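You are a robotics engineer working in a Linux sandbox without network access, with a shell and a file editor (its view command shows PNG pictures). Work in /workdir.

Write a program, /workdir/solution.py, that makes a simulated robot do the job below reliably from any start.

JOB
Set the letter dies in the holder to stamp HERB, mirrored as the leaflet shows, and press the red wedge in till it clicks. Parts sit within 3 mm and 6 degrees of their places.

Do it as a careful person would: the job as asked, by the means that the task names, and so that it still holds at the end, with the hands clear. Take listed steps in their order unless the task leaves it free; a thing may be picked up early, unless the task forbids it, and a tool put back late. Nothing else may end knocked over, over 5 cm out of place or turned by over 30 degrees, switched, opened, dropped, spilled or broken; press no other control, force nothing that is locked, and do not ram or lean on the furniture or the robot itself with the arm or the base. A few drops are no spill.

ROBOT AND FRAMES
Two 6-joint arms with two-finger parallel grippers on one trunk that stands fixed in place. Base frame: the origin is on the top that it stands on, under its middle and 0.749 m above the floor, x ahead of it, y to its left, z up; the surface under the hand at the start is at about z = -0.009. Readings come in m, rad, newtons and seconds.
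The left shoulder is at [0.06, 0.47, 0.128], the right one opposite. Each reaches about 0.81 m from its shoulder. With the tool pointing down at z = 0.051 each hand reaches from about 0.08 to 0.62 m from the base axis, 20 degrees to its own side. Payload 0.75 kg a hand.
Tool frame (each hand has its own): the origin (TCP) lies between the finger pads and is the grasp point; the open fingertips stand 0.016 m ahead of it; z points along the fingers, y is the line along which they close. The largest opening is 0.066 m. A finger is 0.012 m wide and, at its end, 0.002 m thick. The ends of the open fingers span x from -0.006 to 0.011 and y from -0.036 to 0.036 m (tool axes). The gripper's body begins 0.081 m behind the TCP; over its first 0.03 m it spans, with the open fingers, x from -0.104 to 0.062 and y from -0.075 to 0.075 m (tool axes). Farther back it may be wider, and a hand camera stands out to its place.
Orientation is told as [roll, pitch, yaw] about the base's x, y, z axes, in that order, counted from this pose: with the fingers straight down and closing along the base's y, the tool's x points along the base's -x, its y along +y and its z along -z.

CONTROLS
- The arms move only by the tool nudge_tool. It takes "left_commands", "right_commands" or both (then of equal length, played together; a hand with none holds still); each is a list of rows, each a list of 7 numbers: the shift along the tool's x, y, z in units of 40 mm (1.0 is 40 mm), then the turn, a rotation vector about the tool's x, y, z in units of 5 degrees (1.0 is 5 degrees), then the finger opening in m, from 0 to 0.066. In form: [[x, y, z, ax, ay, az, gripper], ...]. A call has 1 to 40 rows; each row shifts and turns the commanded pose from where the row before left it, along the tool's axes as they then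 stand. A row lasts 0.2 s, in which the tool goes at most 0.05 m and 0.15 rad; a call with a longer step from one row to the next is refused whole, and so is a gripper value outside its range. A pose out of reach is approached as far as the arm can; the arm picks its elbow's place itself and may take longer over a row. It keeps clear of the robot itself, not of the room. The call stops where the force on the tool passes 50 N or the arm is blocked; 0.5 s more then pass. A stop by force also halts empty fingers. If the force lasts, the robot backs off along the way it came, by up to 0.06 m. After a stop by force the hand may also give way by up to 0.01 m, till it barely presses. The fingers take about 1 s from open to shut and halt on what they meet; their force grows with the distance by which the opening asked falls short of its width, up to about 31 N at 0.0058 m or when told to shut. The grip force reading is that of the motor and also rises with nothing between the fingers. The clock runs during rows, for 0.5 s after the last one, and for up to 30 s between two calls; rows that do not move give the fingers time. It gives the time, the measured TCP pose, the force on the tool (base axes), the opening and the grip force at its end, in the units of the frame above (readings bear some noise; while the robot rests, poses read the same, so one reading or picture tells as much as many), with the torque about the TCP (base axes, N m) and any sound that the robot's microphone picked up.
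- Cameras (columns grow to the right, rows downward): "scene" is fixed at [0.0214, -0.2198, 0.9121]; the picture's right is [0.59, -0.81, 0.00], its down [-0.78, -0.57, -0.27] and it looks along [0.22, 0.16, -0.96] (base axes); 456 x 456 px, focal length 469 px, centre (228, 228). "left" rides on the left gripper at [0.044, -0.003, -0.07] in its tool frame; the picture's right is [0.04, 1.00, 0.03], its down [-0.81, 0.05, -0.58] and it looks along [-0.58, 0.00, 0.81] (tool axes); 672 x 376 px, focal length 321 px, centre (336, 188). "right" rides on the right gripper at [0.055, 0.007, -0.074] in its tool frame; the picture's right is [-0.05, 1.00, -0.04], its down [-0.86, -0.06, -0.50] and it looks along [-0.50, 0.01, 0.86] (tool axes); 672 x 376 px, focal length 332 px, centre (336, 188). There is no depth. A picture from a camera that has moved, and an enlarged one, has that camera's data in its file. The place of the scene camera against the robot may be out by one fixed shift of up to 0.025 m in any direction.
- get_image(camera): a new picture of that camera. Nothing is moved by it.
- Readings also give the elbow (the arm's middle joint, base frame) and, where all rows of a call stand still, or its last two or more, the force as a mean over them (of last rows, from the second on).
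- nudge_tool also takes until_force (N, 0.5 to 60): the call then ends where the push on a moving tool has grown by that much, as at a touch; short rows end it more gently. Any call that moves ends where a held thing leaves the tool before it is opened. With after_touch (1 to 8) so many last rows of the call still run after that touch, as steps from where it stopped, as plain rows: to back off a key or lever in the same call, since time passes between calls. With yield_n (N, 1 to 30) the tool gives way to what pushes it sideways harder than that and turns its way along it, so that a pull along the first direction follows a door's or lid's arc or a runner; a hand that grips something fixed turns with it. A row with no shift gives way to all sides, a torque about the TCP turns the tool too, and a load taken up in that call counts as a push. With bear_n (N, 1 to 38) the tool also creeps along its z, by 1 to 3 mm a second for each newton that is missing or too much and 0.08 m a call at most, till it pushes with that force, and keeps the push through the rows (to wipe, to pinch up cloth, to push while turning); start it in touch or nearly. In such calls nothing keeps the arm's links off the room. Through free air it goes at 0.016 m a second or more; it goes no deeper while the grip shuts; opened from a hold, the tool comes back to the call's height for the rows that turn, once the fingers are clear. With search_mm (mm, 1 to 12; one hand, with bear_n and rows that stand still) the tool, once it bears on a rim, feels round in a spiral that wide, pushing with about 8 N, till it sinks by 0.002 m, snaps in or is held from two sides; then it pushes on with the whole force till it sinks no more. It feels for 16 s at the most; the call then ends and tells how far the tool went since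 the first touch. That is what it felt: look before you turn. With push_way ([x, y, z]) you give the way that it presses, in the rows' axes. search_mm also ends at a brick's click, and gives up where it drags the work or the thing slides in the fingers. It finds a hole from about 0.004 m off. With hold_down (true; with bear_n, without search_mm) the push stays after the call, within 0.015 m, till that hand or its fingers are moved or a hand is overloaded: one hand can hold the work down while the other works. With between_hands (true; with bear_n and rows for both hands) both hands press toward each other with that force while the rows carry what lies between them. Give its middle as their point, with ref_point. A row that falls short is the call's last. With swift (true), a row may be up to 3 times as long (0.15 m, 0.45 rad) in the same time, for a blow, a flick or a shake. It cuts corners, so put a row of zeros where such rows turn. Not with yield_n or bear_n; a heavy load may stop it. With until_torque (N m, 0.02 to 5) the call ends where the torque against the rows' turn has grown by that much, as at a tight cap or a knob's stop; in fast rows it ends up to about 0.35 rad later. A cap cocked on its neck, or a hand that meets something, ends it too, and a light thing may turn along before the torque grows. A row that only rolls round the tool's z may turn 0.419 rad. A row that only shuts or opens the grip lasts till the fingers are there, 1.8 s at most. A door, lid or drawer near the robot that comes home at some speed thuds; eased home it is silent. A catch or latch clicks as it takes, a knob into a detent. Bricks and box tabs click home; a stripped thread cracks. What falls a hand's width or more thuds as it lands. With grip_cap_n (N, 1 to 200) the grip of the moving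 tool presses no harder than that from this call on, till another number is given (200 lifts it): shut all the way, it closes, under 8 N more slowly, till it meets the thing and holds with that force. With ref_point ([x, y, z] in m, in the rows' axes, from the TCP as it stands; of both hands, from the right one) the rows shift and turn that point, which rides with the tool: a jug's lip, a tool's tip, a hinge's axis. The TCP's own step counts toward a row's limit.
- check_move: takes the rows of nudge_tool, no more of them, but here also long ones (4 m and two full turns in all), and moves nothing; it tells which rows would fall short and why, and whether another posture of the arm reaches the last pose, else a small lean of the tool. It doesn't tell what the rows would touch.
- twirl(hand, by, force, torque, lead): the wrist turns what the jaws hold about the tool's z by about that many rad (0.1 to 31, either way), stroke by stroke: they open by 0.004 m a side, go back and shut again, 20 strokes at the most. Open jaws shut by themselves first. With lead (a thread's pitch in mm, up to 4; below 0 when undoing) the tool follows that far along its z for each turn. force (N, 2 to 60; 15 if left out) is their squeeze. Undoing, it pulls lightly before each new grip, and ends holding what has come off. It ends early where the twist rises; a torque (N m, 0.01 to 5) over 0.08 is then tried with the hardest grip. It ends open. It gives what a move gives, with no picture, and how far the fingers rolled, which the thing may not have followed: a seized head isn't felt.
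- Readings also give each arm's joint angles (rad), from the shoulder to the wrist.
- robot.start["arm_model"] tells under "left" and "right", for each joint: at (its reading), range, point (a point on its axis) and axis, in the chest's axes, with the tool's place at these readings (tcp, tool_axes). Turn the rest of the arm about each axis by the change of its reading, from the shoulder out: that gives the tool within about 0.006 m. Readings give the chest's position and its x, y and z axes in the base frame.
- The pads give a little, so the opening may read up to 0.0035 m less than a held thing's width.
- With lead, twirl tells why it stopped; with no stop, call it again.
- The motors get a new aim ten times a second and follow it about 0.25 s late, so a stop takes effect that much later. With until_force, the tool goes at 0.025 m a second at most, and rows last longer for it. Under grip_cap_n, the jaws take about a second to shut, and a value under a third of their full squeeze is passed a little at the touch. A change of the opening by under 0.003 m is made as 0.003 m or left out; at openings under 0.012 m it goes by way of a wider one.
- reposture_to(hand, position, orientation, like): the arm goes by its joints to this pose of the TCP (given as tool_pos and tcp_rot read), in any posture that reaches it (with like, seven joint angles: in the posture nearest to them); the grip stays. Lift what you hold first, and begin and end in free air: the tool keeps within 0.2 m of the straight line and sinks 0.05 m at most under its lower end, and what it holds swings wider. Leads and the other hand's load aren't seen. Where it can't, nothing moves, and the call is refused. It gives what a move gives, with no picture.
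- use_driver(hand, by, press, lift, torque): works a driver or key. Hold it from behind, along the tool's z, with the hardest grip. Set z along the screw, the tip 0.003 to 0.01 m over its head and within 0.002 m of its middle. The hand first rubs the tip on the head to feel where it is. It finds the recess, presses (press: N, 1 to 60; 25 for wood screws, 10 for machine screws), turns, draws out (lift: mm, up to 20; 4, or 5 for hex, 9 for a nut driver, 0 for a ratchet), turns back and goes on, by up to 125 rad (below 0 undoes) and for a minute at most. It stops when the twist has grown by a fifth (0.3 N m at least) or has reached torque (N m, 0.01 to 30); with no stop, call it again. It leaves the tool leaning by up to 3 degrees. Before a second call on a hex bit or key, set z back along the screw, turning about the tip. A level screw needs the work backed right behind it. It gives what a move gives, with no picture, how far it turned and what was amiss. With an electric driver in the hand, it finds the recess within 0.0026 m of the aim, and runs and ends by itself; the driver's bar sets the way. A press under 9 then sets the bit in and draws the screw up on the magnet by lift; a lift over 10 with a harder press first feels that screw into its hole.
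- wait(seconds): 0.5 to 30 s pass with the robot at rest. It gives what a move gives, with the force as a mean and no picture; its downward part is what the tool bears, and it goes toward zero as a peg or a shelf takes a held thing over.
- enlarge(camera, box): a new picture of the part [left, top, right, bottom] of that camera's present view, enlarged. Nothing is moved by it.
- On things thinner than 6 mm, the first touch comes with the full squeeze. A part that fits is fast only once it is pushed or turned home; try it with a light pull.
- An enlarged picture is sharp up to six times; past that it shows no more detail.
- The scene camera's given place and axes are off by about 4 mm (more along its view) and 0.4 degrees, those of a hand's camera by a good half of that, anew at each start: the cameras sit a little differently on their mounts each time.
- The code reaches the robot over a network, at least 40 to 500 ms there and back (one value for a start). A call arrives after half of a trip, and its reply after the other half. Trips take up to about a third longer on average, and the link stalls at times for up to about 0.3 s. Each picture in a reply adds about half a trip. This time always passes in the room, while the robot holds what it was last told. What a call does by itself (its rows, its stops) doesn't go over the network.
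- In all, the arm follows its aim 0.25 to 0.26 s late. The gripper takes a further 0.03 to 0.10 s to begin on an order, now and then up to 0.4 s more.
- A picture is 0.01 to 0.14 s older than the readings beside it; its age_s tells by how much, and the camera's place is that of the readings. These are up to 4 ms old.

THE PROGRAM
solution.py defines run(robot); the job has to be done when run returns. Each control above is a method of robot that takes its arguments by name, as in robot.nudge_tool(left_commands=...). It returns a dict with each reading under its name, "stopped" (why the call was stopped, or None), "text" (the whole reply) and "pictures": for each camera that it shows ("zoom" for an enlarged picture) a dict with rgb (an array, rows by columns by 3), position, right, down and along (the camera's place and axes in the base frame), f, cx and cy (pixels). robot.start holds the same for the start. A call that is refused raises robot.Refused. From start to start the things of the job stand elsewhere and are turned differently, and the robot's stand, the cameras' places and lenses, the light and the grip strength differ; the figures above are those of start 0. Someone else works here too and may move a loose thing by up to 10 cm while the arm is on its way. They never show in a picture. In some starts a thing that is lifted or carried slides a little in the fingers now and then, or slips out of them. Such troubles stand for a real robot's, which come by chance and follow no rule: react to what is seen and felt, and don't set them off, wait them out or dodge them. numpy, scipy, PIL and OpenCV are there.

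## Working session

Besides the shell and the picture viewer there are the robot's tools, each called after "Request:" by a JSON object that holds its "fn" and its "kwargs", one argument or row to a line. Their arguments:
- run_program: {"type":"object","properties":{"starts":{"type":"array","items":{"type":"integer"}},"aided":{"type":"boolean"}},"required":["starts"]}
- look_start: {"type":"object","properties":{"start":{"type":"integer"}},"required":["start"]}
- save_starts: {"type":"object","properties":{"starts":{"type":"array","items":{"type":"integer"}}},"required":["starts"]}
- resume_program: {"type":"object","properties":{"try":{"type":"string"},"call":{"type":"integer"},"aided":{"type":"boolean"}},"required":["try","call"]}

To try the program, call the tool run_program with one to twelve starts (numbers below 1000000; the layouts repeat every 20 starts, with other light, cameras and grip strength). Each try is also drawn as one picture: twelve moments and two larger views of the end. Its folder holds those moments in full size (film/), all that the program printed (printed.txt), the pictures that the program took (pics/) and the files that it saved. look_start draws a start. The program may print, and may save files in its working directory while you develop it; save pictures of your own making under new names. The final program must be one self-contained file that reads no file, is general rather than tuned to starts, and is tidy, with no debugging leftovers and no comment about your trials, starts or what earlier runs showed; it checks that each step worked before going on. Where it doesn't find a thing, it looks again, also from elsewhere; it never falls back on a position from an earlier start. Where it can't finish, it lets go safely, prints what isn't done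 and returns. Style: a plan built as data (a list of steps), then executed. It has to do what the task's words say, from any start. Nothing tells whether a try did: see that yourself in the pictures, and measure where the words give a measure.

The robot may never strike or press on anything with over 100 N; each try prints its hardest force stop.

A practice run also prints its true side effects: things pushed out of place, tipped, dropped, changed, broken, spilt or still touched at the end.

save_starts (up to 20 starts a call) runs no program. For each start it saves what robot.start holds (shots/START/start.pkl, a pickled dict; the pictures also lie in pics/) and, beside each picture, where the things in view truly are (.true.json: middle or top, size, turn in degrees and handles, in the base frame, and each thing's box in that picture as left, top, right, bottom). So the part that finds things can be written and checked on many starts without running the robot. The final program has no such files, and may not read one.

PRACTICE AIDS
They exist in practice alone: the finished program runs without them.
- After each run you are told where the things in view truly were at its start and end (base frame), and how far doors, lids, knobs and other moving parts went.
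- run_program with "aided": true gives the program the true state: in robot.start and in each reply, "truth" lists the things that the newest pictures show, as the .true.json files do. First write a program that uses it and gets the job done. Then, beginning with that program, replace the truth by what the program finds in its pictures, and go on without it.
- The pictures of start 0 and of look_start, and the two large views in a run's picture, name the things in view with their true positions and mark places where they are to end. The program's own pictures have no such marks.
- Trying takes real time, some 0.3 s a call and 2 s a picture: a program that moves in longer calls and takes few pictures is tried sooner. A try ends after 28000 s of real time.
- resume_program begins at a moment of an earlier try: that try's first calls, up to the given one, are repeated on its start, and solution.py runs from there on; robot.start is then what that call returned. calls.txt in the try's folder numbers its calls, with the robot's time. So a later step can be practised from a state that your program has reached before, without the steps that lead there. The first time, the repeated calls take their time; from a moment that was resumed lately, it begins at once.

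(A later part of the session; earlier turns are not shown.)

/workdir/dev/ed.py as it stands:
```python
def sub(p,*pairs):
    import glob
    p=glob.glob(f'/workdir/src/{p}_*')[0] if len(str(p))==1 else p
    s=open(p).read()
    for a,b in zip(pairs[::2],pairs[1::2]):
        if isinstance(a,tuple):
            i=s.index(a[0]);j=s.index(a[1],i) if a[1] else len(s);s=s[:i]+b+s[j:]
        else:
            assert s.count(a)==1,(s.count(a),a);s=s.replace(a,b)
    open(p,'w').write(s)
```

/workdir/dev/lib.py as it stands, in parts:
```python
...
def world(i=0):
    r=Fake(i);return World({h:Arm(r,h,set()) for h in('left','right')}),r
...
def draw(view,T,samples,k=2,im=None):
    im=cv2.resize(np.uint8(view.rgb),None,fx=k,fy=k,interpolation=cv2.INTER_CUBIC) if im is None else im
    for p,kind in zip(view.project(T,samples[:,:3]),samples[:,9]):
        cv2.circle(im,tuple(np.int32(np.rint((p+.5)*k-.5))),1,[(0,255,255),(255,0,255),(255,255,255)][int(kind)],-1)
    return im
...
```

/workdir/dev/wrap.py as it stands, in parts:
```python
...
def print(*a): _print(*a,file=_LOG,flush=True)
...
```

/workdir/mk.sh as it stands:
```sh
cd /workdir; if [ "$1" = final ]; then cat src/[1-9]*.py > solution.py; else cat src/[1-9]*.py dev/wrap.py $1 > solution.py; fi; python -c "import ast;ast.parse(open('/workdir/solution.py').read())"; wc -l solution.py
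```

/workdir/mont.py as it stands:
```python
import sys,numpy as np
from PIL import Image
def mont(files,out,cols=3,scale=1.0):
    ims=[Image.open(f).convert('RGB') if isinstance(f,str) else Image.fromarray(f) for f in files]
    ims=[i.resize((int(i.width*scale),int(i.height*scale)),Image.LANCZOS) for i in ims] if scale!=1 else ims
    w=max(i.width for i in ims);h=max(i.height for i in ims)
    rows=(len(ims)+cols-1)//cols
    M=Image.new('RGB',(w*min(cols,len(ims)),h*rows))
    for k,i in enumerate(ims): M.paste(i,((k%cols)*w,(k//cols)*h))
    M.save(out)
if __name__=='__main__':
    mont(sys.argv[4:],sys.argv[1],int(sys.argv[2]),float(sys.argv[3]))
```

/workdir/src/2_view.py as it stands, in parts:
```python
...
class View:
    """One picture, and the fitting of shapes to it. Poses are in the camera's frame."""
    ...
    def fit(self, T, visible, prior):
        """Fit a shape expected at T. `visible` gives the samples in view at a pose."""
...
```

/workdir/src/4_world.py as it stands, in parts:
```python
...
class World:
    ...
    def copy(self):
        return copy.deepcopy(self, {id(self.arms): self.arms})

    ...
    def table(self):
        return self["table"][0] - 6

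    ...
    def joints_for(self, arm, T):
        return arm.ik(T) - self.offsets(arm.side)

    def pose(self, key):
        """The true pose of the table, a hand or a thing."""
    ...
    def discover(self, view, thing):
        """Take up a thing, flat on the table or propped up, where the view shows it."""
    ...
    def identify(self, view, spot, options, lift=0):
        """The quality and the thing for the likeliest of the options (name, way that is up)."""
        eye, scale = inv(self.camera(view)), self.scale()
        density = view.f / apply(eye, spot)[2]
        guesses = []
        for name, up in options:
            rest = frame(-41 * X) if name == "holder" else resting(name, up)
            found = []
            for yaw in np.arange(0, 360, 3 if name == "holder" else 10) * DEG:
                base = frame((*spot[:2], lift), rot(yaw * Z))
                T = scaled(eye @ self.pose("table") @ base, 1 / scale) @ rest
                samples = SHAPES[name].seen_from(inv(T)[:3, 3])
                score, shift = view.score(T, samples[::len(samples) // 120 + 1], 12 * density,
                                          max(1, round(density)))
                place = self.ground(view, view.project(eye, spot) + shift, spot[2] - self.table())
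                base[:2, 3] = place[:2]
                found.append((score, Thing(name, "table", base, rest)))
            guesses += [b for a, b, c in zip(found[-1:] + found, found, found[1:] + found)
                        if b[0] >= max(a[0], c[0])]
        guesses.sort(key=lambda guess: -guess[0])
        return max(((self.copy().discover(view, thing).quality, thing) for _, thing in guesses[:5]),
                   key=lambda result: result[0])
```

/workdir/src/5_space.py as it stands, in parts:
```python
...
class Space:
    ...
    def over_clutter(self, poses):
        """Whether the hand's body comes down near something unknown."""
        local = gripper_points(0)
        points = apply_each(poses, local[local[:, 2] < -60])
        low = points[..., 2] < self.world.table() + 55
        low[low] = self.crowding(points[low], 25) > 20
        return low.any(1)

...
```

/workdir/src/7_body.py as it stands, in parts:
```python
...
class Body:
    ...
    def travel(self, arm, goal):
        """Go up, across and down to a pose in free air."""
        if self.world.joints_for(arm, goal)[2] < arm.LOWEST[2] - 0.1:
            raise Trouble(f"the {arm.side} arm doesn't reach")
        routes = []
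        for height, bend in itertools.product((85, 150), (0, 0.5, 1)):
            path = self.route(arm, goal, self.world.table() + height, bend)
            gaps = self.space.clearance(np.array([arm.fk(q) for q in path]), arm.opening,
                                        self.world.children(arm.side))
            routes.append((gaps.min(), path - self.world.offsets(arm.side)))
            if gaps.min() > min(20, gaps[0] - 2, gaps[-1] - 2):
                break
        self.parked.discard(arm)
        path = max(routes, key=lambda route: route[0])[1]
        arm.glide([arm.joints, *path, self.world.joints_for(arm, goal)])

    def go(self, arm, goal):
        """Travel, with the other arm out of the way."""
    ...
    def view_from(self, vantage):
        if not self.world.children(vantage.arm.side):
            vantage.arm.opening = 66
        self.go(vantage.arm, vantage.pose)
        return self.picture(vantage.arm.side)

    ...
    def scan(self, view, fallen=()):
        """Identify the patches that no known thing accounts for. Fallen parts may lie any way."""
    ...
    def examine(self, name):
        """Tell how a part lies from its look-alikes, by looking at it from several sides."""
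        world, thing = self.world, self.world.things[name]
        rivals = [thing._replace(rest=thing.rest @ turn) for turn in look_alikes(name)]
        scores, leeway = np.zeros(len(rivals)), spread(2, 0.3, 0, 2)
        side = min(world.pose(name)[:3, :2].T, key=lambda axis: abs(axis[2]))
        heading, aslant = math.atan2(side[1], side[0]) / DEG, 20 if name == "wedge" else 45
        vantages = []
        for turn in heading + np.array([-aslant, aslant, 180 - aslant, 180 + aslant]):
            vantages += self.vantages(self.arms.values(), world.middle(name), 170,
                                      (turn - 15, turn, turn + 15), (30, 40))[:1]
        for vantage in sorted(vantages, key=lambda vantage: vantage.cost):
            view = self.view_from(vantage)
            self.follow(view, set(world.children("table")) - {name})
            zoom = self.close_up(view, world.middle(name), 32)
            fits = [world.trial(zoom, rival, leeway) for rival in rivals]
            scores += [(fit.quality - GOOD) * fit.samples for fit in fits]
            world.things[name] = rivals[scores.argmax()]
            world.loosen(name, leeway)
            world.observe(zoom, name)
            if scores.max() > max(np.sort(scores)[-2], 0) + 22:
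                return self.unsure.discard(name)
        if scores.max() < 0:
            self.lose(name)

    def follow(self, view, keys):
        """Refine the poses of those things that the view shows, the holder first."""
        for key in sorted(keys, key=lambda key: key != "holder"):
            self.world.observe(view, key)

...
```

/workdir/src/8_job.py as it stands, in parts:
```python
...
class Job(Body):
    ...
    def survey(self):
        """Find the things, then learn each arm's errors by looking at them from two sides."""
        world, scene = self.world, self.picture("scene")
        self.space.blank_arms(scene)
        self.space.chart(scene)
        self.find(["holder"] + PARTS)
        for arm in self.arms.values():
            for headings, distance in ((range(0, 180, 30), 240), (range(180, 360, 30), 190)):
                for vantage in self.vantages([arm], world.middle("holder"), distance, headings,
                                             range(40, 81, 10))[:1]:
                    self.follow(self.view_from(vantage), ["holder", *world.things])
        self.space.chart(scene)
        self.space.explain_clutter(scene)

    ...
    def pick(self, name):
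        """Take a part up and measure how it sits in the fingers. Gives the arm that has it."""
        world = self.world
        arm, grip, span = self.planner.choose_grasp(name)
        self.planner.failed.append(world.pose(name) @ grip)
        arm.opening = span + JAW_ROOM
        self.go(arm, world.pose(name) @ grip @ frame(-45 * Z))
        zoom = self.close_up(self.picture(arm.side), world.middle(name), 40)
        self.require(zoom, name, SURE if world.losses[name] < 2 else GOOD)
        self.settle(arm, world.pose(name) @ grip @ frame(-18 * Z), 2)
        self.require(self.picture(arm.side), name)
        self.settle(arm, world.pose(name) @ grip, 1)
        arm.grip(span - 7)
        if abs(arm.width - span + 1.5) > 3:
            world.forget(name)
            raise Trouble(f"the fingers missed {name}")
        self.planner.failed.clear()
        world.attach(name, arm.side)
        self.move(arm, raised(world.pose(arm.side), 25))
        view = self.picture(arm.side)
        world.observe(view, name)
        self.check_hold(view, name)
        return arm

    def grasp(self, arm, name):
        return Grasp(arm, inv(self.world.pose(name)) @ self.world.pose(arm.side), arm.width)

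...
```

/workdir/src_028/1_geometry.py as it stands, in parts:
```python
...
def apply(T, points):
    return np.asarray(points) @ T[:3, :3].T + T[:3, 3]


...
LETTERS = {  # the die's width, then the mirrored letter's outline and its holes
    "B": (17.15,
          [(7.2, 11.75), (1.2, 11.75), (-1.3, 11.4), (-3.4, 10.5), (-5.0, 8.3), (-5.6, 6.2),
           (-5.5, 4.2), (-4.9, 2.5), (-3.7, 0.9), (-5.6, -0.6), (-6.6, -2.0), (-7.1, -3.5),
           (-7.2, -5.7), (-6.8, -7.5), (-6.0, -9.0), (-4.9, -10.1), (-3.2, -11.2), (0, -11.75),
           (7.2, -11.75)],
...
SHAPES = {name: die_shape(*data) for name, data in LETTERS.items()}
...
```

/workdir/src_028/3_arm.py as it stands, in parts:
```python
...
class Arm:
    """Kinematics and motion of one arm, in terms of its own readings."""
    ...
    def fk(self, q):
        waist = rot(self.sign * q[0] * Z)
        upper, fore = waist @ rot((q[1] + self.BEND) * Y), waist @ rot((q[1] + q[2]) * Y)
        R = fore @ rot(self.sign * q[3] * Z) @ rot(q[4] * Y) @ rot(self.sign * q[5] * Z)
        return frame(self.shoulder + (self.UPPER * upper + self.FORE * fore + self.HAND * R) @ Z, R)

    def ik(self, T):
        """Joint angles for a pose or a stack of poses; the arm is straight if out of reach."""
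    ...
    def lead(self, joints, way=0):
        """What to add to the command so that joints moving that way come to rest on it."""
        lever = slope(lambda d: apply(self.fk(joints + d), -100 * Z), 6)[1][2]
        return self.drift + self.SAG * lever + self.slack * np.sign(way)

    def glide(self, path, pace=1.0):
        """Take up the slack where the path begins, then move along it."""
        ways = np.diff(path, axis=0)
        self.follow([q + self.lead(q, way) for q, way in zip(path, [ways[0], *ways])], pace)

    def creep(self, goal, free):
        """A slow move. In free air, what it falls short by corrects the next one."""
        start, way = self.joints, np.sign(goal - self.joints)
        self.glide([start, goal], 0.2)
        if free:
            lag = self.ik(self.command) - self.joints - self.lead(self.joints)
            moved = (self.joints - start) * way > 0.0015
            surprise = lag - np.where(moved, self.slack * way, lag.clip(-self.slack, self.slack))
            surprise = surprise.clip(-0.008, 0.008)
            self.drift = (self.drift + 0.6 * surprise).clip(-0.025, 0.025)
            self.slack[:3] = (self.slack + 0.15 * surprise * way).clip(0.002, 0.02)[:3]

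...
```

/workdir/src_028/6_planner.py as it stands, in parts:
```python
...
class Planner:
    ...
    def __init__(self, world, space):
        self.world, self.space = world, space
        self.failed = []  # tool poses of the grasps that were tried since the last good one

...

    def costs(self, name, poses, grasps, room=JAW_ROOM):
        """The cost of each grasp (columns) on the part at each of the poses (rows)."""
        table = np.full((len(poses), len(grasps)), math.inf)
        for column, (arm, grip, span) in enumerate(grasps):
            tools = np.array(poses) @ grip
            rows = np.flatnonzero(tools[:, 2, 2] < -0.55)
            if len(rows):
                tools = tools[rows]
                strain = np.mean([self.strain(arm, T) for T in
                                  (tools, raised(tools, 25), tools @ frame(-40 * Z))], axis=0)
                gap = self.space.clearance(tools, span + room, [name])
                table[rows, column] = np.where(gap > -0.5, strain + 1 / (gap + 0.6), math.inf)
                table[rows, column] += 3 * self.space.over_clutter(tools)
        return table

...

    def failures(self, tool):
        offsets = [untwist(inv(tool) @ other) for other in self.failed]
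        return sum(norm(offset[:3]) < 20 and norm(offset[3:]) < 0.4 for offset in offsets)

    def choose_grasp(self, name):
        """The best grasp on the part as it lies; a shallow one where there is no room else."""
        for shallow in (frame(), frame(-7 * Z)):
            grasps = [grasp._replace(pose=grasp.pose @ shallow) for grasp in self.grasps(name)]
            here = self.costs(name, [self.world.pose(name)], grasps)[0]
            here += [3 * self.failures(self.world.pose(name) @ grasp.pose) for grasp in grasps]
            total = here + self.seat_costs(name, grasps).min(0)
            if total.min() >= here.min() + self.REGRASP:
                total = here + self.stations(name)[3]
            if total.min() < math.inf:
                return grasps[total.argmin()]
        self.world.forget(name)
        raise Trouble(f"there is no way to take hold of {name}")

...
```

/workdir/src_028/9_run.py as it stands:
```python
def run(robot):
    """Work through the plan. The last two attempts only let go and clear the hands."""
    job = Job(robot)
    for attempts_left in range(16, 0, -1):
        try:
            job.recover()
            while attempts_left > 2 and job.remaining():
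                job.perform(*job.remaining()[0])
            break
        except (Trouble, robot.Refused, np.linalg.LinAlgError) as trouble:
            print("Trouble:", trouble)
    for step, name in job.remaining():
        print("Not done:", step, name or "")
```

View /workdir/pics/a.png

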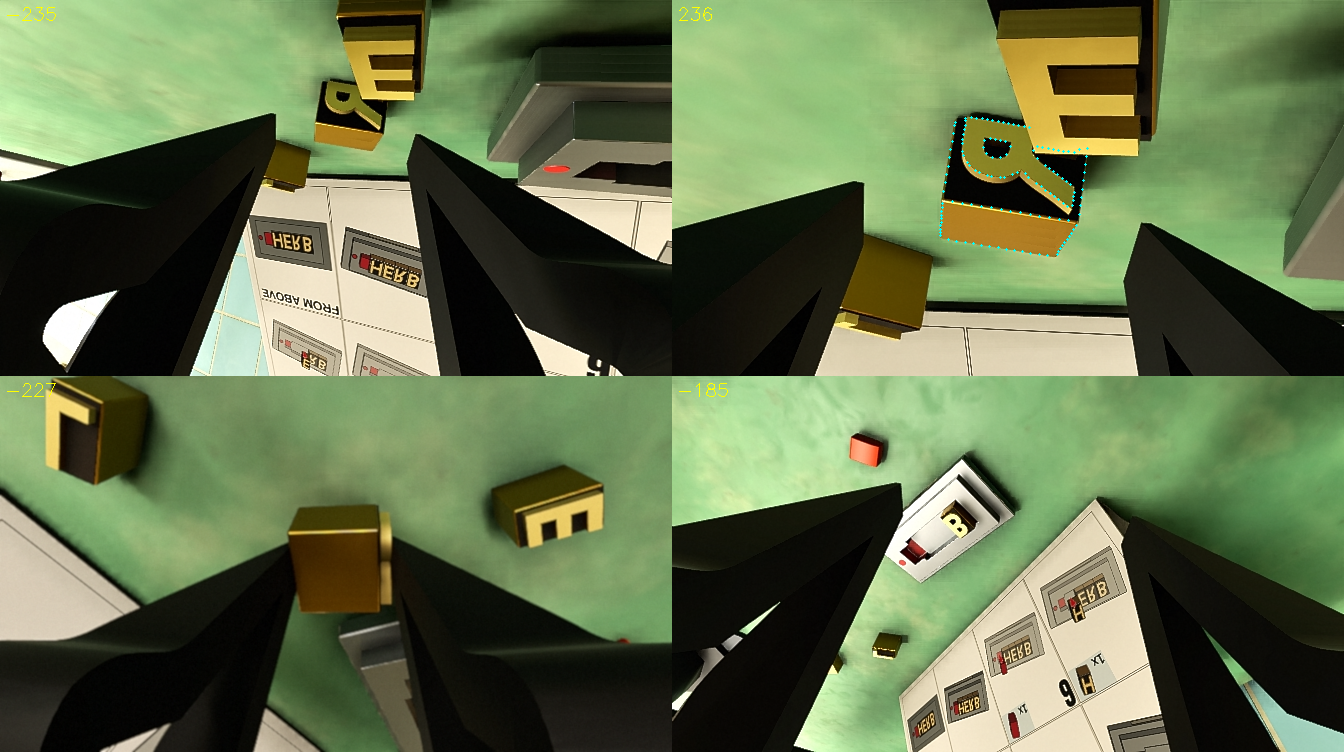

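```bash
cd /workdir && cat > /tmp/a.py <<'E'
exec(open('/workdir/dev/lib.py').read())
np.set_printoptions(precision=3,suppress=True)
L=pickle.load(open('runs/028_start111/data.pkl','rb'))
for m in L['moves']:
    if m[0] in (234,237,238,239,240,243):
        print(m[0],'q0',m[3],'cmd',m[4][-1],'got',m[5],'lag',(m[4][-1]-m[5])*1000)
print(L['calls'][236][2]['text'])
print(L['calls'][239][2]['text'])
E
python /tmp/a.py
```

```text
234 q0 [ 0.007 -0.454  2.053 -0.003  1.534  0.028] cmd [ 1.509  0.76   1.17  -0.86   0.854  1.48 ] got [ 1.51   0.766  1.201 -0.815  0.841  1.477] lag [ -0.872  -6.606 -31.401 -44.932  12.701   2.922]
237 q0 [ 1.51   0.766  1.201 -0.815  0.841  1.477] cmd [ 1.475  0.821  1.109 -0.869  0.819  1.457] got [ 1.489  0.829  1.155 -0.827  0.808  1.466] lag [-14.09   -8.054 -46.227 -41.782  11.023  -9.489]
238 q0 [ 1.489  0.829  1.155 -0.827  0.808  1.466] cmd [ 1.468  0.79   1.121 -0.882  0.812  1.47 ] got [ 1.48   0.826  1.161 -0.845  0.794  1.478] lag [-12.056 -35.674 -40.274 -37.126  18.044  -8.069]
239 q0 [ 1.48   0.826  1.161 -0.845  0.794  1.478] cmd [ 1.475  0.822  1.101 -0.883  0.833  1.457] got [ 1.48   0.829  1.15  -0.845  0.815  1.471] lag [ -5.368  -7.266 -48.619 -38.003  18.249 -13.526]
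240 q0 [ 1.48   0.829  1.15  -0.845  0.815  1.471] cmd [ 1.475  0.808  1.113 -0.897  0.827  1.471] got [ 1.48   0.829  1.15  -0.853  0.819  1.475] lag [ -5.339 -20.912 -36.842 -43.604   8.306  -4.216]
243 q0 [ 1.48   0.829  1.15  -0.853  0.819  1.475] cmd [ 1.481  0.808  1.12  -0.852  0.822  1.469] got [ 1.484  0.829  1.152 -0.82   0.81   1.477] lag [ -2.719 -20.852 -32.005 -32.257  12.247  -7.847]
time_s: 491.2
left_tool_pos: [0.2169, -0.1424, 0.0209]
left_tcp_rot: [-0.093, -0.754, -0.47]
left_ft_force: [-1.4, 11.5, 2.1]
left_ft_torque: [0.02, 0.1, 0.19]
left_grip_width: 0.0396
left_grip_force: 0.1
left_joint angles: [1.489, 0.829, 0.0, 1.155, -0.827, 0.808, 1.466]
left_elbow: [0.0812, 0.2091, 0.2871]
right_tool_pos: [0.282, -0.4788, 0.2193]
right_tcp_rot: [-0.087, -0.007, 0.028]
right_ft_force: [0.2, 1.3, -2.8]
right_ft_torque: [-0.05, -0.1, 0.02]
right_grip_width: 0.0398
right_grip_force: 0.0
right_joint angles: [0.038, -0.459, 0.0, 2.047, -0.087, 1.548, 0.012]
right_elbow: [-0.02, -0.473, 0.4231]
left joints allow a turn about the tool's z of: [4.538, -1.571]
chest position: [0.0001, 0.0002, 0.128]
chest axes: [[1.0, 0.0, 0.0], [0.0, 1.0, 0.0], [0.0, 0.0, 1.0]]
time_s: 496.6
left_tool_pos: [0.2259, -0.1416, 0.0258]
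left_tcp_rot: [-0.08, -0.777, -0.468]
left_ft_force: [0.8, 0.4, -0.7]
left_ft_torque: [0.04, 0.03, -0.01]
left_grip_width: 0.0396
left_grip_force: 0.1
left_joint angles: [1.48, 0.829, 0.0, 1.15, -0.853, 0.819, 1.475]
left_elbow: [0.0841, 0.2099, 0.2872]
right_tool_pos: [0.282, -0.4788, 0.2193]
right_tcp_rot: [-0.087, -0.007, 0.028]
right_ft_force: [0.5, 1.1, -4.2]
right_ft_torque: [-0.06, -0.07, 0.03]
right_grip_width: 0.0398
right_grip_force: 0.0
right_joint angles: [0.038, -0.459, 0.0, 2.047, -0.087, 1.548, 0.012]
right_elbow: [-0.02, -0.473, 0.4231]
left joints allow a turn about the tool's z of: [4.538, -1.571]
chest position: [0.0001, 0.0002, 0.128]
chest axes: [[1.0, 0.0, 0.0], [0.0, 1.0, 0.0], [0.0, 0.0, 1.0]]
```

```bash
cd /workdir && grep -h 'Trouble: the .* arm stopped' runs/028_start111/log.txt | head -2; cat > /tmp/a.py <<'E'
exec(open('/workdir/dev/lib.py').read())
np.set_printoptions(precision=0,suppress=True)
allv=[]
for run in sorted(glob.glob('runs/028_*')):
    L=pickle.load(open(run+'/data.pkl','rb'))
    class R: start=L['start']
    arms={s:Arm(R,s,set()) for s in('left','right')};stops={s:0 for s in arms};rows={}
    for n,side,who,q0,cmds,q,F in L['moves']:
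        if L['calls'][n-1][2]['stopped']: stops[side]+=1;continue
        if who[0]=='travel':
            v=(cmds[-1]-q-arms[side].lead(q))*1000
            rows.setdefault((side,stops[side]),[]).append(v)
            if not stops[side]: allv.append(v)
    for k,v in sorted(rows.items()): print(run[-3:],k,len(v),'mean',np.mean(v,0),'max',np.abs(v).max(0))
allv=np.array(allv);print(np.percentile(abs(allv),[50,90,99,100],axis=0))
E
python /tmp/a.py
```

```text
Trouble: the left arm stopped: stopped in row 8 (left hand): the held thing left the tool; the commanded pose is now the measured one
Trouble: the right arm stopped: stopped in row 5 (right hand): the held thing left the tool; the commanded pose is now the measured one
110 ('left', 0) 225 mean [ 3. -0.  0.  0. -1.  2.] max [19. 17. 13.  5. 15. 17.]
110 ('right', 0) 225 mean [ 1.  1. -3.  2. -0.  1.] max [20. 20. 20.  7. 11. 19.]
111 ('left', 0) 4 mean [ 0. 12.  4.  1. -4. -2.] max [ 2. 17.  7.  2.  6.  9.]
111 ('left', 1) 44 mean [  2.  -0. -23. -11.   2.   2.] max [24. 20. 44. 40. 26. 15.]
111 ('right', 0) 5 mean [ 1.  7. -1. -3.  2. -0.] max [ 4. 21. 14.  9.  5.  8.]
111 ('right', 1) 4 mean [-1. -6.  5. -4.  2. -0.] max [ 8. 13. 15. 14.  5. 22.]
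111 ('right', 2) 9 mean [-10. -12.   4.  -7.  -2.  -1.] max [26. 19. 15. 28.  6. 25.]
111 ('right', 3) 34 mean [ -4. -14.   3.  -8.  -4.   5.] max [28. 32. 16. 40. 14. 36.]
112 ('left', 0) 4 mean [ 0.  9. -6.  1.  1. -1.] max [ 1. 19. 16.  2. 11.  6.]
112 ('right', 0) 8 mean [-1.  7. -2.  2. -3. -3.] max [ 3. 20. 10.  5.  6.  9.]
112 ('right', 1) 19 mean [ 1.  4.  9.  7. -3. -0.] max [12. 11. 19. 14.  9. 12.]
113 ('left', 0) 8 mean [-0.  7.  0.  1. -1. -3.] max [ 7. 20.  6.  5.  8. 10.]
113 ('right', 0) 21 mean [-1. 11. -1.  1.  1. -3.] max [ 7. 20. 13.  6.  9. 12.]
114 ('left', 0) 7 mean [ 0. 11.  0.  0. -2. -0.] max [ 7. 21. 18.  4.  9.  8.]
114 ('right', 0) 23 mean [-3.  6.  5.  2. -2. -2.] max [12. 14. 23. 12. 10. 16.]
115 ('left', 0) 6 mean [ 1. 10.  1.  1. -2.  1.] max [ 5. 22. 10.  3.  5.  8.]
115 ('right', 0) 18 mean [ 0.  7.  4.  1. -3. -0.] max [ 9. 16. 10. 14.  9. 15.]
116 ('left', 0) 4 mean [-2.  6. -2.  2. -2. -3.] max [ 4. 21. 15.  7.  5.  7.]
116 ('right', 0) 20 mean [-1.  8. 10. -0. -5.  0.] max [16. 19. 20. 12. 16. 25.]
117 ('left', 0) 19 mean [-1.  9.  1. -2.  1.  1.] max [ 7. 19. 14.  5. 11.  9.]
117 ('right', 0) 13 mean [ 1. 12.  3.  1. -1.  1.] max [ 4. 20. 17.  5.  7.  9.]
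118 ('left', 0) 14 mean [-0.  9.  0.  2.  0.  1.] max [ 6. 20. 14.  5. 11. 12.]
118 ('right', 0) 14 mean [-1. 11. -3. -0. -1.  1.] max [ 5. 19. 18. 18.  7. 14.]
119 ('left', 0) 4 mean [-1. 10.  2.  0. -2. -1.] max [ 4. 19. 10.  4.  7.  8.]
119 ('left', 1) 23 mean [-3.  5.  0.  1.  3. -1.] max [14. 14. 15. 10. 12. 13.]
119 ('right', 0) 23 mean [ 4.  6. -3. -7.  3.  6.] max [10. 22. 18. 15. 14. 14.]
120 ('left', 0) 4 mean [ 0.  7. -5.  0.  1.  2.] max [ 9. 27. 36.  1. 16.  9.]
120 ('right', 0) 23 mean [ 1.  9.  4. -1.  1. -1.] max [ 9. 24. 16. 12. 10. 15.]
121 ('left', 0) 11 mean [ 0.  9.  3.  2. -1. -1.] max [ 4. 20. 17.  7. 12. 10.]
121 ('right', 0) 16 mean [ 2. 11.  1. -1.  1.  2.] max [ 7. 24. 11. 17.  5. 12.]
[[ 3.  6.  4.  2.  3.  4.]
 [ 9. 14. 11.  5.  7.  9.]
 [16. 21. 18. 12. 13. 16.]
 [20. 27. 36. 18. 16. 25.]]
```

```bash
cd /workdir && diff -rq src src_028; cat > /tmp/a.py <<'E'
exec(open('/workdir/dev/lib.py').read())
rows=[]
for run in sorted(glob.glob('runs/02[0-8]_*')):
    try: L=pickle.load(open(run+'/data.pkl','rb'))
    except Exception: continue
    for n,key,q,T,S in L['fits']:
        k,kw,o=L['calls'][n-1]
        if key in LETTERS and q>0.72 and k=='enlarge' and len(S)>10:
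            p=o['pictures']['zoom'];rgb=np.float32(p['rgb'])
            P=apply(T,SHAPES[key].samples[:,:3]);px=P[:,:2]/P[:,2:]*p['f']+[p['cx'],p['cy']]
            m=np.zeros(rgb.shape[:2],np.uint8);cv2.fillConvexPoly(m,cv2.convexHull(np.int32(px)),1)
            r,g,b=rgb[m>0].T
            y=(g-b)/(g+b+20);red=(r-g)/(r+g+20)
            rows.append((round(float(((y>0.16)&(red>-0.05)).mean()),2),run[5:],n,kw['camera'],key,round(float(q),2),len(S)))
rows.sort()
print(len(rows));[print(r) for r in rows[:14]]
print([r for r in rows if r[1]=='028_start111' and r[2] in(125,171,186,192)])
E
python /tmp/a.py
```

```text
Files src/2_view.py and src_028/2_view.py differ
Files src/4_world.py and src_028/4_world.py differ
Files src/5_space.py and src_028/5_space.py differ
Files src/7_body.py and src_028/7_body.py differ
Files src/8_job.py and src_028/8_job.py differ
693
(0.54, '020_start31', 53, 'right', 'R', 0.92, 152)
(nan, '020_start31', 14, 'scene', 'H', 0.95, 198)
(nan, '020_start31', 14, 'scene', 'L', 0.95, 136)
(nan, '020_start31', 14, 'scene', 'E', 0.95, 171)
(0.39, '020_start31', 14, 'scene', 'A', 0.94, 178)
(nan, '020_start31', 14, 'scene', 'R', 0.94, 160)
(nan, '020_start31', 14, 'scene', 'S', 0.93, 166)
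(nan, '020_start31', 14, 'scene', 'B', 0.92, 175)
(0.18, '020_start34', 33, 'right', 'B', 0.88, 127)
(0.45, '020_start34', 88, 'left', 'E', 0.94, 153)
(0.5, '020_start32', 86, 'scene', 'E', 0.93, 171)
(0.56, '020_start31', 26, 'left', 'B', 0.87, 146)
(0.57, '020_start31', 107, 'left', 'H', 0.91, 168)
(0.86, '020_start31', 79, 'right', 'E', 0.88, 155)
[(0.72, '028_start111', 186, 'left', 'R', 0.83, 14), (0.86, '028_start111', 171, 'right', 'R', 0.79, 96), (0.95, '028_start111', 125, 'right', 'R', 0.9, 96), (0.95, '028_start111', 192, 'left', 'R', 0.94, 138)]/tmp/a.py:14: RuntimeWarning: Mean of empty slice.
  rows.append((round(float(((y>0.16)&(red>-0.05)).mean()),2),run[5:],n,kw['camera'],key,round(float(q),2),len(S)))
numpy/_core/_methods.py:144: RuntimeWarning: invalid value encountered in scalar divide
  ret = ret.dtype.type(ret / rcount)
```

```bash
cd /workdir && cat > /tmp/a.py <<'E'
exec(open('/workdir/dev/lib.py').read())
L=pickle.load(open('runs/028_start111/data.pkl','rb'));ims=[]
for n,m in((121,0),(122,125),(171,171),(186,186)):
    p=list(L['calls'][n-1][2]['pictures'].values())[0];v=View('x',p);im=p['rgb'].copy()
    for f in L['fits']:
        if f[0]==m: draw(v,f[3],f[4],1,im)
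    ims.append(im)
mont(ims,'pics/a.png',2)
E
python /tmp/a.py
```

```text
(no output)
```

View /workdir/pics/a.png

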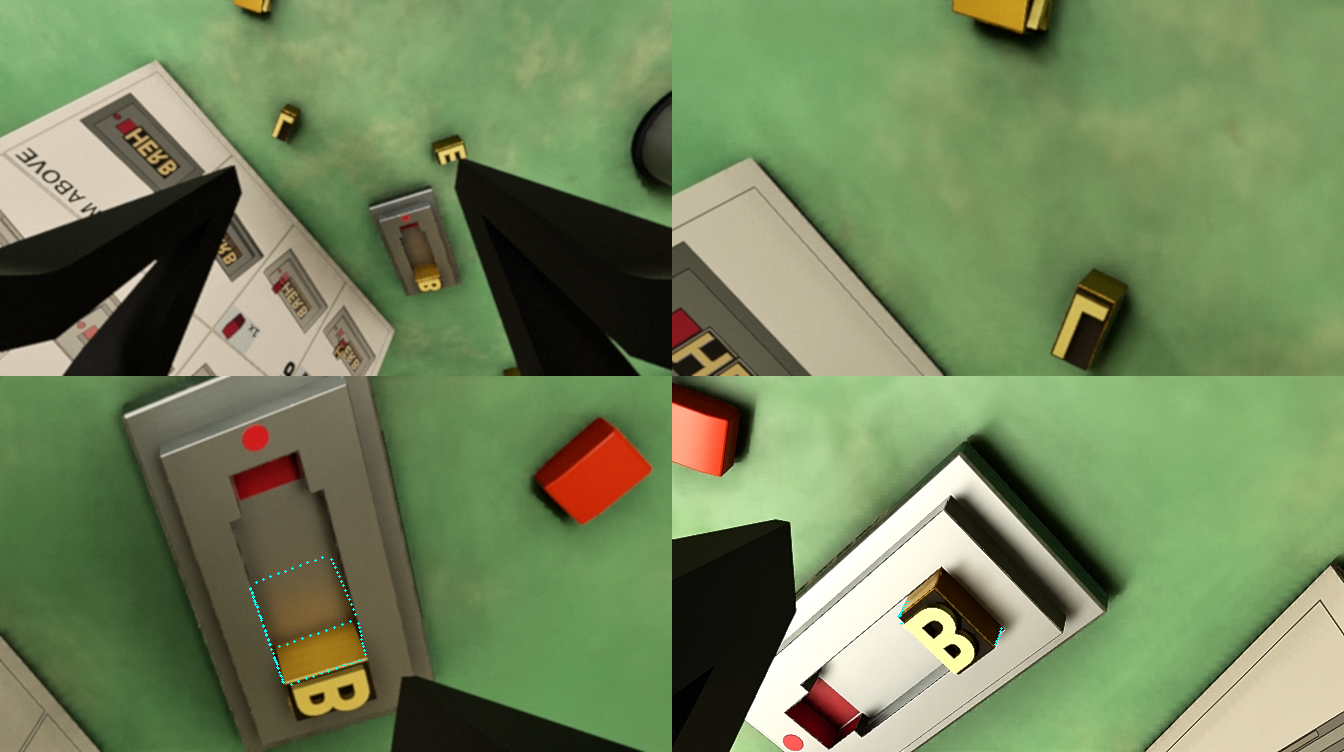

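```bash
cd /workdir && cat > /tmp/e.py <<'E'
exec(open('/workdir/dev/ed.py').read())
sub(3,'''    def creep(self, goal, free):''','''    def reconcile(self):
        """In free air, the command is no farther from the joints than sag and friction explain."""
        rest, most = self.joints + self.lead(self.joints), self.slack + 0.007
        self.command = self.fk(self.ik(self.command).clip(rest - most, rest + most))

    def creep(self, goal, free):''')
sub(7,'''        arm.glide([arm.joints, *path, self.world.joints_for(arm, goal)])
''','''        arm.glide([arm.joints, *path, self.world.joints_for(arm, goal)])
        arm.reconcile()
''')
sub(4,'''        return max(((self.copy().discover(view, thing).quality, thing) for _, thing in guesses[:5]),
                   key=lambda result: result[0])
''','''        fits = [(self.copy().discover(view, thing), thing) for _, thing in guesses[:5]]
        return max(((fit.quality * min(fit.samples / 60, 1), thing) for fit, thing in fits),
                   key=lambda result: result[0])
''')
sub(6,'''that were tried since the last good one''','''that didn't work''',
'''                table[rows, column] += 3 * self.space.over_clutter(tools)
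''','''                table[rows, column] += 3 * (self.space.over_clutter(tools) + self.failures(tools))
''',
('    def failures(self, tool):','    def choose_grasp'),'',
'''    def costs(self''','''    def failures(self, poses):
        """For tool poses, how often a grasp much like it has failed."""
        return sum((norm(poses[:, :3, 3] - T[:3, 3], axis=1) < 20)
                   & (norm(poses[:, :3, :3] - T[:3, :3], axis=(1, 2)) < 0.55) for T in self.failed)

    def costs(self''',
'''            here += [3 * self.failures(self.world.pose(name) @ grasp.pose) for grasp in grasps]
''','')
sub(8,'self.planner.failed.clear()','self.planner.failed.pop()',
'''                    self.follow(self.view_from(vantage), ["holder", *world.things])
''','''                    view = self.view_from(vantage)
                    self.follow(view, ["holder", *world.things])
                    self.scan(view)
''')
sub(9,'range(16, 0, -1)','range(26, 0, -1)')
E
python /tmp/e.py && sh mk.sh && awk 'length>100' src/*.py
```

```text
1673 solution.py
```

Request:
{"fn": "run_program", "kwargs": {
  "starts": [110,111,119,122,123,124,125,126,127,128,129,130]
}}

```text
start 110: the program ran to its end; ended at 414 s after 213 calls; force stops 0; side effects: none; picture: runs/029_start110/film.png
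truly, at the start (base frame, m): letter b die middle [0.318, 0.019, 0.004], turned -172.0 degrees; letter r die middle [0.353, -0.127, 0.004], turned -52.0 degrees; letter h die middle [0.219, -0.197, 0.004], turned -99.0 degrees; locking wedge middle [0.309, -0.244, -0.003], turned -32.0 degrees; die holder middle [0.262, -0.084, 0.003], turned -111.0 degrees; letter a die middle [0.229, 0.185, 0.003], turned -90.0 degrees; leaflet middle [0.562, -0.024, 0.117], turned -88.0 degrees; letter s die middle [0.29, 0.21, 0.003], turned 121.0 degrees; letter l die middle [0.164, -0.314, 0.005], turned -101.0 degrees; herb soap bar middle [0.407, 0.23, 0.007], turned -92.0 degrees
truly, at the end (base frame, m): letter b die middle [0.273, -0.053, 0.018], turned -111.0 degrees; letter r die middle [0.268, -0.069, 0.018], turned -111.0 degrees; letter e die middle [0.262, -0.084, 0.018], turned -111.0 degrees; letter h die middle [0.256, -0.1, 0.018], turned -111.0 degrees; locking wedge middle [0.25, -0.117, 0.017], turned 69.0 degrees; letter l die middle [0.164, -0.314, 0.005], turned -101.0 degrees; herb soap bar middle [0.407, 0.23, 0.007], turned -92.0 degrees; die holder middle [0.262, -0.084, 0.003], turned -111.0 degrees

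start 111: the program ran to its end; ended at 474 s after 265 calls; force stops 0; side effects: none; picture: runs/029_start111/film.png
truly, at the start (base frame, m): letter b die middle [0.138, 0.155, 0.007], turned -179.0 degrees; letter r die middle [0.283, -0.342, 0.007], turned 78.0 degrees; letter e die middle [0.198, -0.115, 0.007], turned -102.0 degrees; letter h die middle [0.103, 0.05, 0.007], turned -124.0 degrees; locking wedge middle [0.191, -0.002, 0.0], turned 17.0 degrees; leaflet middle [0.482, -0.124, 0.13], turned -89.0 degrees; letter l die middle [0.317, -0.226, 0.008], turned -61.0 degrees; die holder middle [0.281, -0.026, 0.006], turned -102.0 degrees; letter s die middle [0.272, 0.253, 0.008], turned 83.0 degrees; letter a die middle [0.168, 0.236, 0.007], turned -124.0 degrees; herb soap bar middle [0.439, 0.322, 0.011], turned -25.0 degrees
truly, at the end (base frame, m): letter b die middle [0.288, 0.007, 0.022], turned -102.0 degrees; letter r die middle [0.284, -0.01, 0.022], turned -102.0 degrees; letter e die middle [0.281, -0.026, 0.022], turned -102.0 degrees; letter h die middle [0.277, -0.043, 0.022], turned 78.0 degrees; locking wedge middle [0.273, -0.061, 0.02], turned -103.0 degrees; letter l die middle [0.317, -0.226, 0.008], turned -61.0 degrees; letter a die middle [0.168, 0.236, 0.007], turned -124.0 degrees; leaflet middle [0.482, -0.124, 0.13], turned -89.0 degrees

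start 119: the program ran to its end; ended at 473 s after 246 calls; force stops 0; side effects: none; picture: runs/029_start119/film.png
truly, at the start (base frame, m): letter b die middle [0.41, 0.102, 0.01], turned -136.0 degrees; letter r die middle [0.41, -0.043, 0.01], turned -46.0 degrees; letter e die middle [0.235, 0.124, 0.01], turned 77.0 degrees; letter h die middle [0.163, -0.082, 0.01], turned -164.0 degrees; locking wedge middle [0.386, -0.013, 0.004], turned -127.0 degrees; letter l die middle [0.223, -0.187, 0.011], turned -50.0 degrees; die holder middle [0.281, -0.047, 0.01], turned -84.0 degrees; letter a die middle [0.25, 0.175, 0.011], turned -148.0 degrees; letter s die middle [0.402, 0.196, 0.011], turned 128.0 degrees; leaflet middle [0.596, -0.032, 0.141], turned -102.0 degrees; herb soap bar middle [0.545, 0.295, 0.014], turned -98.0 degrees
truly, at the end (base frame, m): letter b die middle [0.277, -0.015, 0.024], turned -84.0 degrees; letter r die middle [0.278, -0.031, 0.024], turned -84.0 degrees; letter e die middle [0.28, -0.047, 0.024], turned -84.0 degrees; letter h die middle [0.283, -0.063, 0.024], turned 96.0 degrees; locking wedge middle [0.285, -0.08, 0.024], turned -84.0 degrees; letter l die middle [0.223, -0.187, 0.011], turned -50.0 degrees; letter a die middle [0.25, 0.175, 0.011], turned -148.0 degrees; letter s die middle [0.402, 0.196, 0.011], turned 128.0 degrees; herb soap bar middle [0.545, 0.295, 0.014], turned -98.0 degrees

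start 122: the program ran to its end; ended at 565 s after 264 calls; force stops 0; side effects: none; picture: runs/029_start122/film.png
truly, at the start (base frame, m): letter b die middle [0.279, 0.038, 0.004], turned 26.0 degrees; letter r die middle [0.274, -0.253, 0.004], turned 34.0 degrees; letter e die middle [0.108, -0.107, 0.004], turned 38.0 degrees; letter h die middle [0.177, -0.261, 0.004], turned 17.0 degrees; locking wedge middle [0.204, -0.363, -0.003], turned -9.0 degrees; herb soap bar middle [0.477, 0.186, 0.008], turned -49.0 degrees; leaflet middle [0.541, -0.213, 0.123], turned -87.0 degrees; letter l die middle [0.173, -0.317, 0.004], turned -88.0 degrees; letter a die middle [0.266, 0.099, 0.004], turned -93.0 degrees; die holder middle [0.316, -0.116, 0.003], turned -120.0 degrees
truly, at the end (base frame, m): letter b die middle [0.333, -0.087, 0.018], turned -120.0 degrees; letter r die middle [0.324, -0.102, 0.018], turned -120.0 degrees; letter e die middle [0.316, -0.116, 0.018], turned -120.0 degrees; letter h die middle [0.308, -0.131, 0.018], turned 60.0 degrees; locking wedge middle [0.299, -0.146, 0.017], turned -120.0 degrees; letter l die middle [0.173, -0.317, 0.004], turned -88.0 degrees; leaflet middle [0.541, -0.213, 0.123], turned -87.0 degrees; herb soap bar middle [0.477, 0.186, 0.008], turned -49.0 degrees; die holder middle [0.316, -0.116, 0.003], turned -120.0 degrees; letter a die middle [0.266, 0.099, 0.004], turned -93.0 degrees

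start 123: the program ran to its end; ended at 413 s after 213 calls; force stops 0; side effects: none; picture: runs/029_start123/film.png
truly, at the start (base frame, m): letter b die middle [0.23, -0.141, 0.007], turned -151.0 degrees; letter r die middle [0.166, 0.123, 0.007], turned 57.0 degrees; letter e die middle [0.283, -0.133, 0.007], turned 101.0 degrees; letter h die middle [0.136, -0.047, 0.007], turned 32.0 degrees; locking wedge middle [0.2, 0.023, 0.0], turned 13.0 degrees; die holder middle [0.31, 0.001, 0.007], turned -82.0 degrees; leaflet middle [0.487, -0.057, 0.128], turned -85.0 degrees; letter a die middle [0.228, 0.216, 0.008], turned -93.0 degrees; letter l die middle [0.238, -0.292, 0.006], turned -131.0 degrees; herb soap bar middle [0.411, 0.385, 0.012], turned -15.0 degrees
truly, at the end (base frame, m): letter b die middle [0.305, 0.036, 0.023], turned -82.0 degrees; letter r die middle [0.307, 0.018, 0.023], turned -82.0 degrees; letter e die middle [0.31, 0.001, 0.023], turned -81.0 degrees; letter h die middle [0.312, -0.017, 0.023], turned -81.0 degrees; locking wedge middle [0.315, -0.036, 0.021], turned -81.0 degrees; letter l die middle [0.238, -0.292, 0.006], turned -131.0 degrees; letter s die middle [0.278, 0.257, 0.007], turned 102.0 degrees; letter a die middle [0.228, 0.216, 0.008], turned -93.0 degrees

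start 124: the program ran to its end; ended at 720 s after 379 calls; force stops 0; side effects: none; picture: runs/029_start124/film.png
truly, at the start (base frame, m): letter b die middle [0.375, -0.024, 0.004], turned 1.0 degrees; letter r die middle [0.269, -0.216, 0.004], turned -92.0 degrees; letter e die middle [0.365, 0.086, 0.004], turned -9.0 degrees; letter h die middle [0.287, 0.133, 0.004], turned 82.0 degrees; locking wedge middle [0.138, -0.091, -0.003], turned -53.0 degrees; letter s die middle [0.379, 0.156, 0.006], turned 49.0 degrees; letter a die middle [0.299, 0.216, 0.004], turned -71.0 degrees; die holder middle [0.268, -0.103, 0.004], turned -51.0 degrees; leaflet middle [0.537, -0.04, 0.128], turned -98.0 degrees; herb soap bar middle [0.482, 0.312, 0.008], turned -82.0 degrees
truly, at the end (base frame, m): letter b die middle [0.245, -0.077, 0.02], turned -50.0 degrees; letter r die middle [0.256, -0.09, 0.02], turned -50.0 degrees; letter e die middle [0.267, -0.104, 0.02], turned -50.0 degrees; letter h die middle [0.278, -0.118, 0.02], turned 130.0 degrees; locking wedge middle [0.29, -0.132, 0.018], turned -50.0 degrees; herb soap bar middle [0.482, 0.312, 0.008], turned -82.0 degrees; letter a die middle [0.299, 0.216, 0.004], turned -71.0 degrees; letter s die middle [0.379, 0.156, 0.006], turned 49.0 degrees; die holder middle [0.267, -0.103, 0.004], turned -50.0 degrees

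start 125: the program ran to its end; ended at 371 s after 199 calls; force stops 0; side effects: none; picture: runs/029_start125/film.png
truly, at the start (base frame, m): letter b die middle [0.323, 0.08, 0.011], turned 152.0 degrees; letter r die middle [0.303, -0.16, 0.011], turned -59.0 degrees; letter e die middle [0.246, -0.115, 0.011], turned 54.0 degrees; letter h die middle [0.115, -0.116, 0.011], turned -79.0 degrees; locking wedge middle [0.391, -0.155, 0.004], turned 115.0 degrees; die holder middle [0.24, 0.054, 0.011], turned -67.0 degrees; leaflet middle [0.569, -0.002, 0.12], turned -90.0 degrees; letter s die middle [0.276, 0.209, 0.011], turned 88.0 degrees; letter l die middle [0.32, -0.213, 0.011], turned -99.0 degrees; letter a die middle [0.204, 0.186, 0.011], turned -91.0 degrees; herb soap bar middle [0.399, 0.411, 0.015], turned -21.0 degrees
truly, at the end (base frame, m): letter b die middle [0.226, 0.087, 0.027], turned -67.0 degrees; letter r die middle [0.233, 0.07, 0.027], turned -67.0 degrees; letter e die middle [0.241, 0.053, 0.027], turned -67.0 degrees; letter h die middle [0.248, 0.036, 0.027], turned 113.0 degrees; locking wedge middle [0.255, 0.018, 0.026], turned -66.0 degrees; herb soap bar middle [0.399, 0.411, 0.015], turned -21.0 degrees; letter l die middle [0.32, -0.213, 0.011], turned -99.0 degrees; letter s die middle [0.276, 0.209, 0.011], turned 88.0 degrees; letter a die middle [0.204, 0.186, 0.011], turned -91.0 degrees

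start 126: the program ran to its end; ended at 374 s after 202 calls; force stops 0; side effects: none; picture: runs/029_start126/film.png
truly, at the start (base frame, m): letter b die middle [0.347, -0.069, 0.008], turned 47.0 degrees; letter r die middle [0.322, 0.015, 0.008], turned -137.0 degrees; letter e die middle [0.181, 0.118, 0.008], turned -175.0 degrees; letter h die middle [0.375, 0.067, 0.008], turned 141.0 degrees; locking wedge middle [0.306, -0.245, 0.0], turned 177.0 degrees; die holder middle [0.251, -0.013, 0.007], turned -79.0 degrees; letter l die middle [0.228, -0.263, 0.007], turned -69.0 degrees; letter a die middle [0.19, 0.208, 0.006], turned -51.0 degrees; letter s die middle [0.318, 0.233, 0.006], turned 108.0 degrees; leaflet middle [0.533, 0.041, 0.133], turned -75.0 degrees; herb soap bar middle [0.352, 0.314, 0.012], turned -40.0 degrees
truly, at the end (base frame, m): letter b die middle [0.245, 0.022, 0.023], turned -79.0 degrees; letter r die middle [0.248, 0.004, 0.023], turned -79.0 degrees; letter e die middle [0.251, -0.014, 0.023], turned -79.0 degrees; letter h die middle [0.255, -0.032, 0.023], turned -79.0 degrees; locking wedge middle [0.259, -0.051, 0.022], turned -79.0 degrees; herb soap bar middle [0.352, 0.314, 0.012], turned -40.0 degrees; letter l die middle [0.228, -0.263, 0.007], turned -69.0 degrees; letter s die middle [0.318, 0.233, 0.006], turned 108.0 degrees; letter a die middle [0.19, 0.208, 0.006], turned -51.0 degrees

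start 127: the program ran to its end; ended at 498 s after 229 calls; force stops 0; side effects: none; picture: runs/029_start127/film.png
truly, at the start (base frame, m): letter b die middle [0.087, -0.072, 0.011], turned -94.0 degrees; letter r die middle [0.205, -0.061, 0.011], turned 146.0 degrees; letter e die middle [0.466, 0.024, 0.011], turned -105.0 degrees; letter h die middle [0.187, 0.088, 0.011], turned 71.0 degrees; locking wedge middle [0.307, 0.037, 0.004], turned -177.0 degrees; letter l die middle [0.37, -0.27, 0.011], turned -79.0 degrees; letter a die middle [0.254, 0.163, 0.01], turned -140.0 degrees; letter s die middle [0.418, 0.193, 0.011], turned 107.0 degrees; die holder middle [0.359, -0.082, 0.011], turned -83.0 degrees; leaflet middle [0.623, -0.11, 0.133], turned -81.0 degrees; herb soap bar middle [0.471, 0.332, 0.015], turned -122.0 degrees
truly, at the end (base frame, m): letter b die middle [0.355, -0.046, 0.026], turned -81.0 degrees; letter r die middle [0.359, -0.063, 0.026], turned -81.0 degrees; letter e die middle [0.361, -0.081, 0.026], turned -81.0 degrees; letter h die middle [0.364, -0.098, 0.026], turned 99.0 degrees; locking wedge middle [0.367, -0.116, 0.025], turned -83.0 degrees; letter l die middle [0.37, -0.27, 0.011], turned -79.0 degrees; letter s die middle [0.418, 0.193, 0.011], turned 107.0 degrees; letter a die middle [0.254, 0.163, 0.01], turned -140.0 degrees

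start 128: the program ran to its end; ended at 413 s after 204 calls; force stops 0; side effects: none; picture: runs/029_start128/film.png
truly, at the start (base frame, m): letter b die middle [0.186, 0.057, 0.011], turned 121.0 degrees; letter r die middle [0.082, -0.244, 0.011], turned 41.0 degrees; letter e die middle [0.339, -0.104, 0.011], turned 18.0 degrees; letter h die middle [0.157, -0.115, 0.011], turned 52.0 degrees; locking wedge middle [0.235, 0.057, 0.004], turned 75.0 degrees; letter s die middle [0.32, 0.049, 0.012], turned 70.0 degrees; die holder middle [0.254, -0.121, 0.011], turned -90.0 degrees; letter a die middle [0.251, 0.173, 0.011], turned -42.0 degrees; herb soap bar middle [0.442, 0.201, 0.015], turned -81.0 degrees; leaflet middle [0.504, -0.259, 0.13], turned -103.0 degrees; letter l die middle [0.223, -0.323, 0.011], turned -136.0 degrees
truly, at the end (base frame, m): letter b die middle [0.255, -0.085, 0.026], turned -90.0 degrees; letter r die middle [0.255, -0.102, 0.026], turned -90.0 degrees; letter e die middle [0.255, -0.118, 0.026], turned -90.0 degrees; letter h die middle [0.255, -0.135, 0.026], turned -90.0 degrees; locking wedge middle [0.255, -0.153, 0.024], turned -90.0 degrees; letter l die middle [0.223, -0.323, 0.011], turned -136.0 degrees; leaflet middle [0.504, -0.259, 0.13], turned -103.0 degrees; letter a die middle [0.251, 0.173, 0.011], turned -42.0 degrees; herb soap bar middle [0.442, 0.201, 0.015], turned -81.0 degrees; die holder middle [0.255, -0.118, 0.011], turned -90.0 degrees

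start 129: the program ran to its end; ended at 364 s after 192 calls; force stops 0; side effects: none; picture: runs/029_start129/film.png
truly, at the start (base frame, m): letter b die middle [0.167, -0.007, 0.01], turned -101.0 degrees; letter r die middle [0.339, 0.123, 0.01], turned -144.0 degrees; letter e die middle [0.268, 0.143, 0.01], turned -131.0 degrees; letter h die middle [0.408, -0.07, 0.01], turned -97.0 degrees; locking wedge middle [0.313, -0.112, 0.003], turned 135.0 degrees; letter s die middle [0.37, 0.183, 0.01], turned 121.0 degrees; die holder middle [0.283, -0.007, 0.009], turned -86.0 degrees; letter l die middle [0.297, -0.255, 0.01], turned -85.0 degrees; letter a die middle [0.223, 0.249, 0.008], turned -109.0 degrees; herb soap bar middle [0.469, 0.304, 0.014], turned -109.0 degrees; leaflet middle [0.621, 0.01, 0.137], turned -86.0 degrees
truly, at the end (base frame, m): letter b die middle [0.281, 0.029, 0.026], turned -86.0 degrees; letter r die middle [0.282, 0.01, 0.026], turned -86.0 degrees; letter e die middle [0.283, -0.008, 0.026], turned -86.0 degrees; letter h die middle [0.284, -0.026, 0.026], turned 94.0 degrees; locking wedge middle [0.285, -0.046, 0.024], turned -86.0 degrees; letter l die middle [0.297, -0.255, 0.01], turned -85.0 degrees; letter a die middle [0.223, 0.249, 0.008], turned -109.0 degrees; herb soap bar middle [0.469, 0.304, 0.014], turned -109.0 degrees; letter s die middle [0.37, 0.183, 0.01], turned 121.0 degrees

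start 130: the program ran to its end; ended at 399 s after 194 calls; force stops 0; side effects: none; picture: runs/029_start130/film.png
truly, at the start (base frame, m): letter b die middle [0.318, 0.019, 0.004], turned -172.0 degrees; letter r die middle [0.353, -0.127, 0.004], turned -52.0 degrees; letter e die middle [0.122, -0.036, 0.004], turned -15.0 degrees; letter h die middle [0.219, -0.197, 0.004], turned -99.0 degrees; locking wedge middle [0.309, -0.244, -0.003], turned -32.0 degrees; die holder middle [0.262, -0.084, 0.003], turned -111.0 degrees; letter a die middle [0.229, 0.185, 0.003], turned -90.0 degrees; letter s die middle [0.29, 0.21, 0.003], turned 121.0 degrees; leaflet middle [0.562, -0.024, 0.117], turned -88.0 degrees; herb soap bar middle [0.407, 0.23, 0.007], turned -92.0 degrees; letter l die middle [0.164, -0.314, 0.005], turned -101.0 degrees
truly, at the end (base frame, m): letter b die middle [0.274, -0.053, 0.018], turned -111.0 degrees; letter r die middle [0.268, -0.069, 0.018], turned -111.0 degrees; letter e die middle [0.262, -0.085, 0.018], turned -111.0 degrees; letter h die middle [0.256, -0.101, 0.018], turned -111.0 degrees; locking wedge middle [0.25, -0.117, 0.017], turned -111.0 degrees; letter l die middle [0.164, -0.314, 0.005], turned -101.0 degrees; letter s die middle [0.29, 0.21, 0.003], turned 121.0 degrees; herb soap bar middle [0.407, 0.23, 0.007], turned -92.0 degrees; letter a die middle [0.229, 0.185, 0.003], turned -90.0 degrees; die holder middle [0.262, -0.084, 0.003], turned -111.0 degrees
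```

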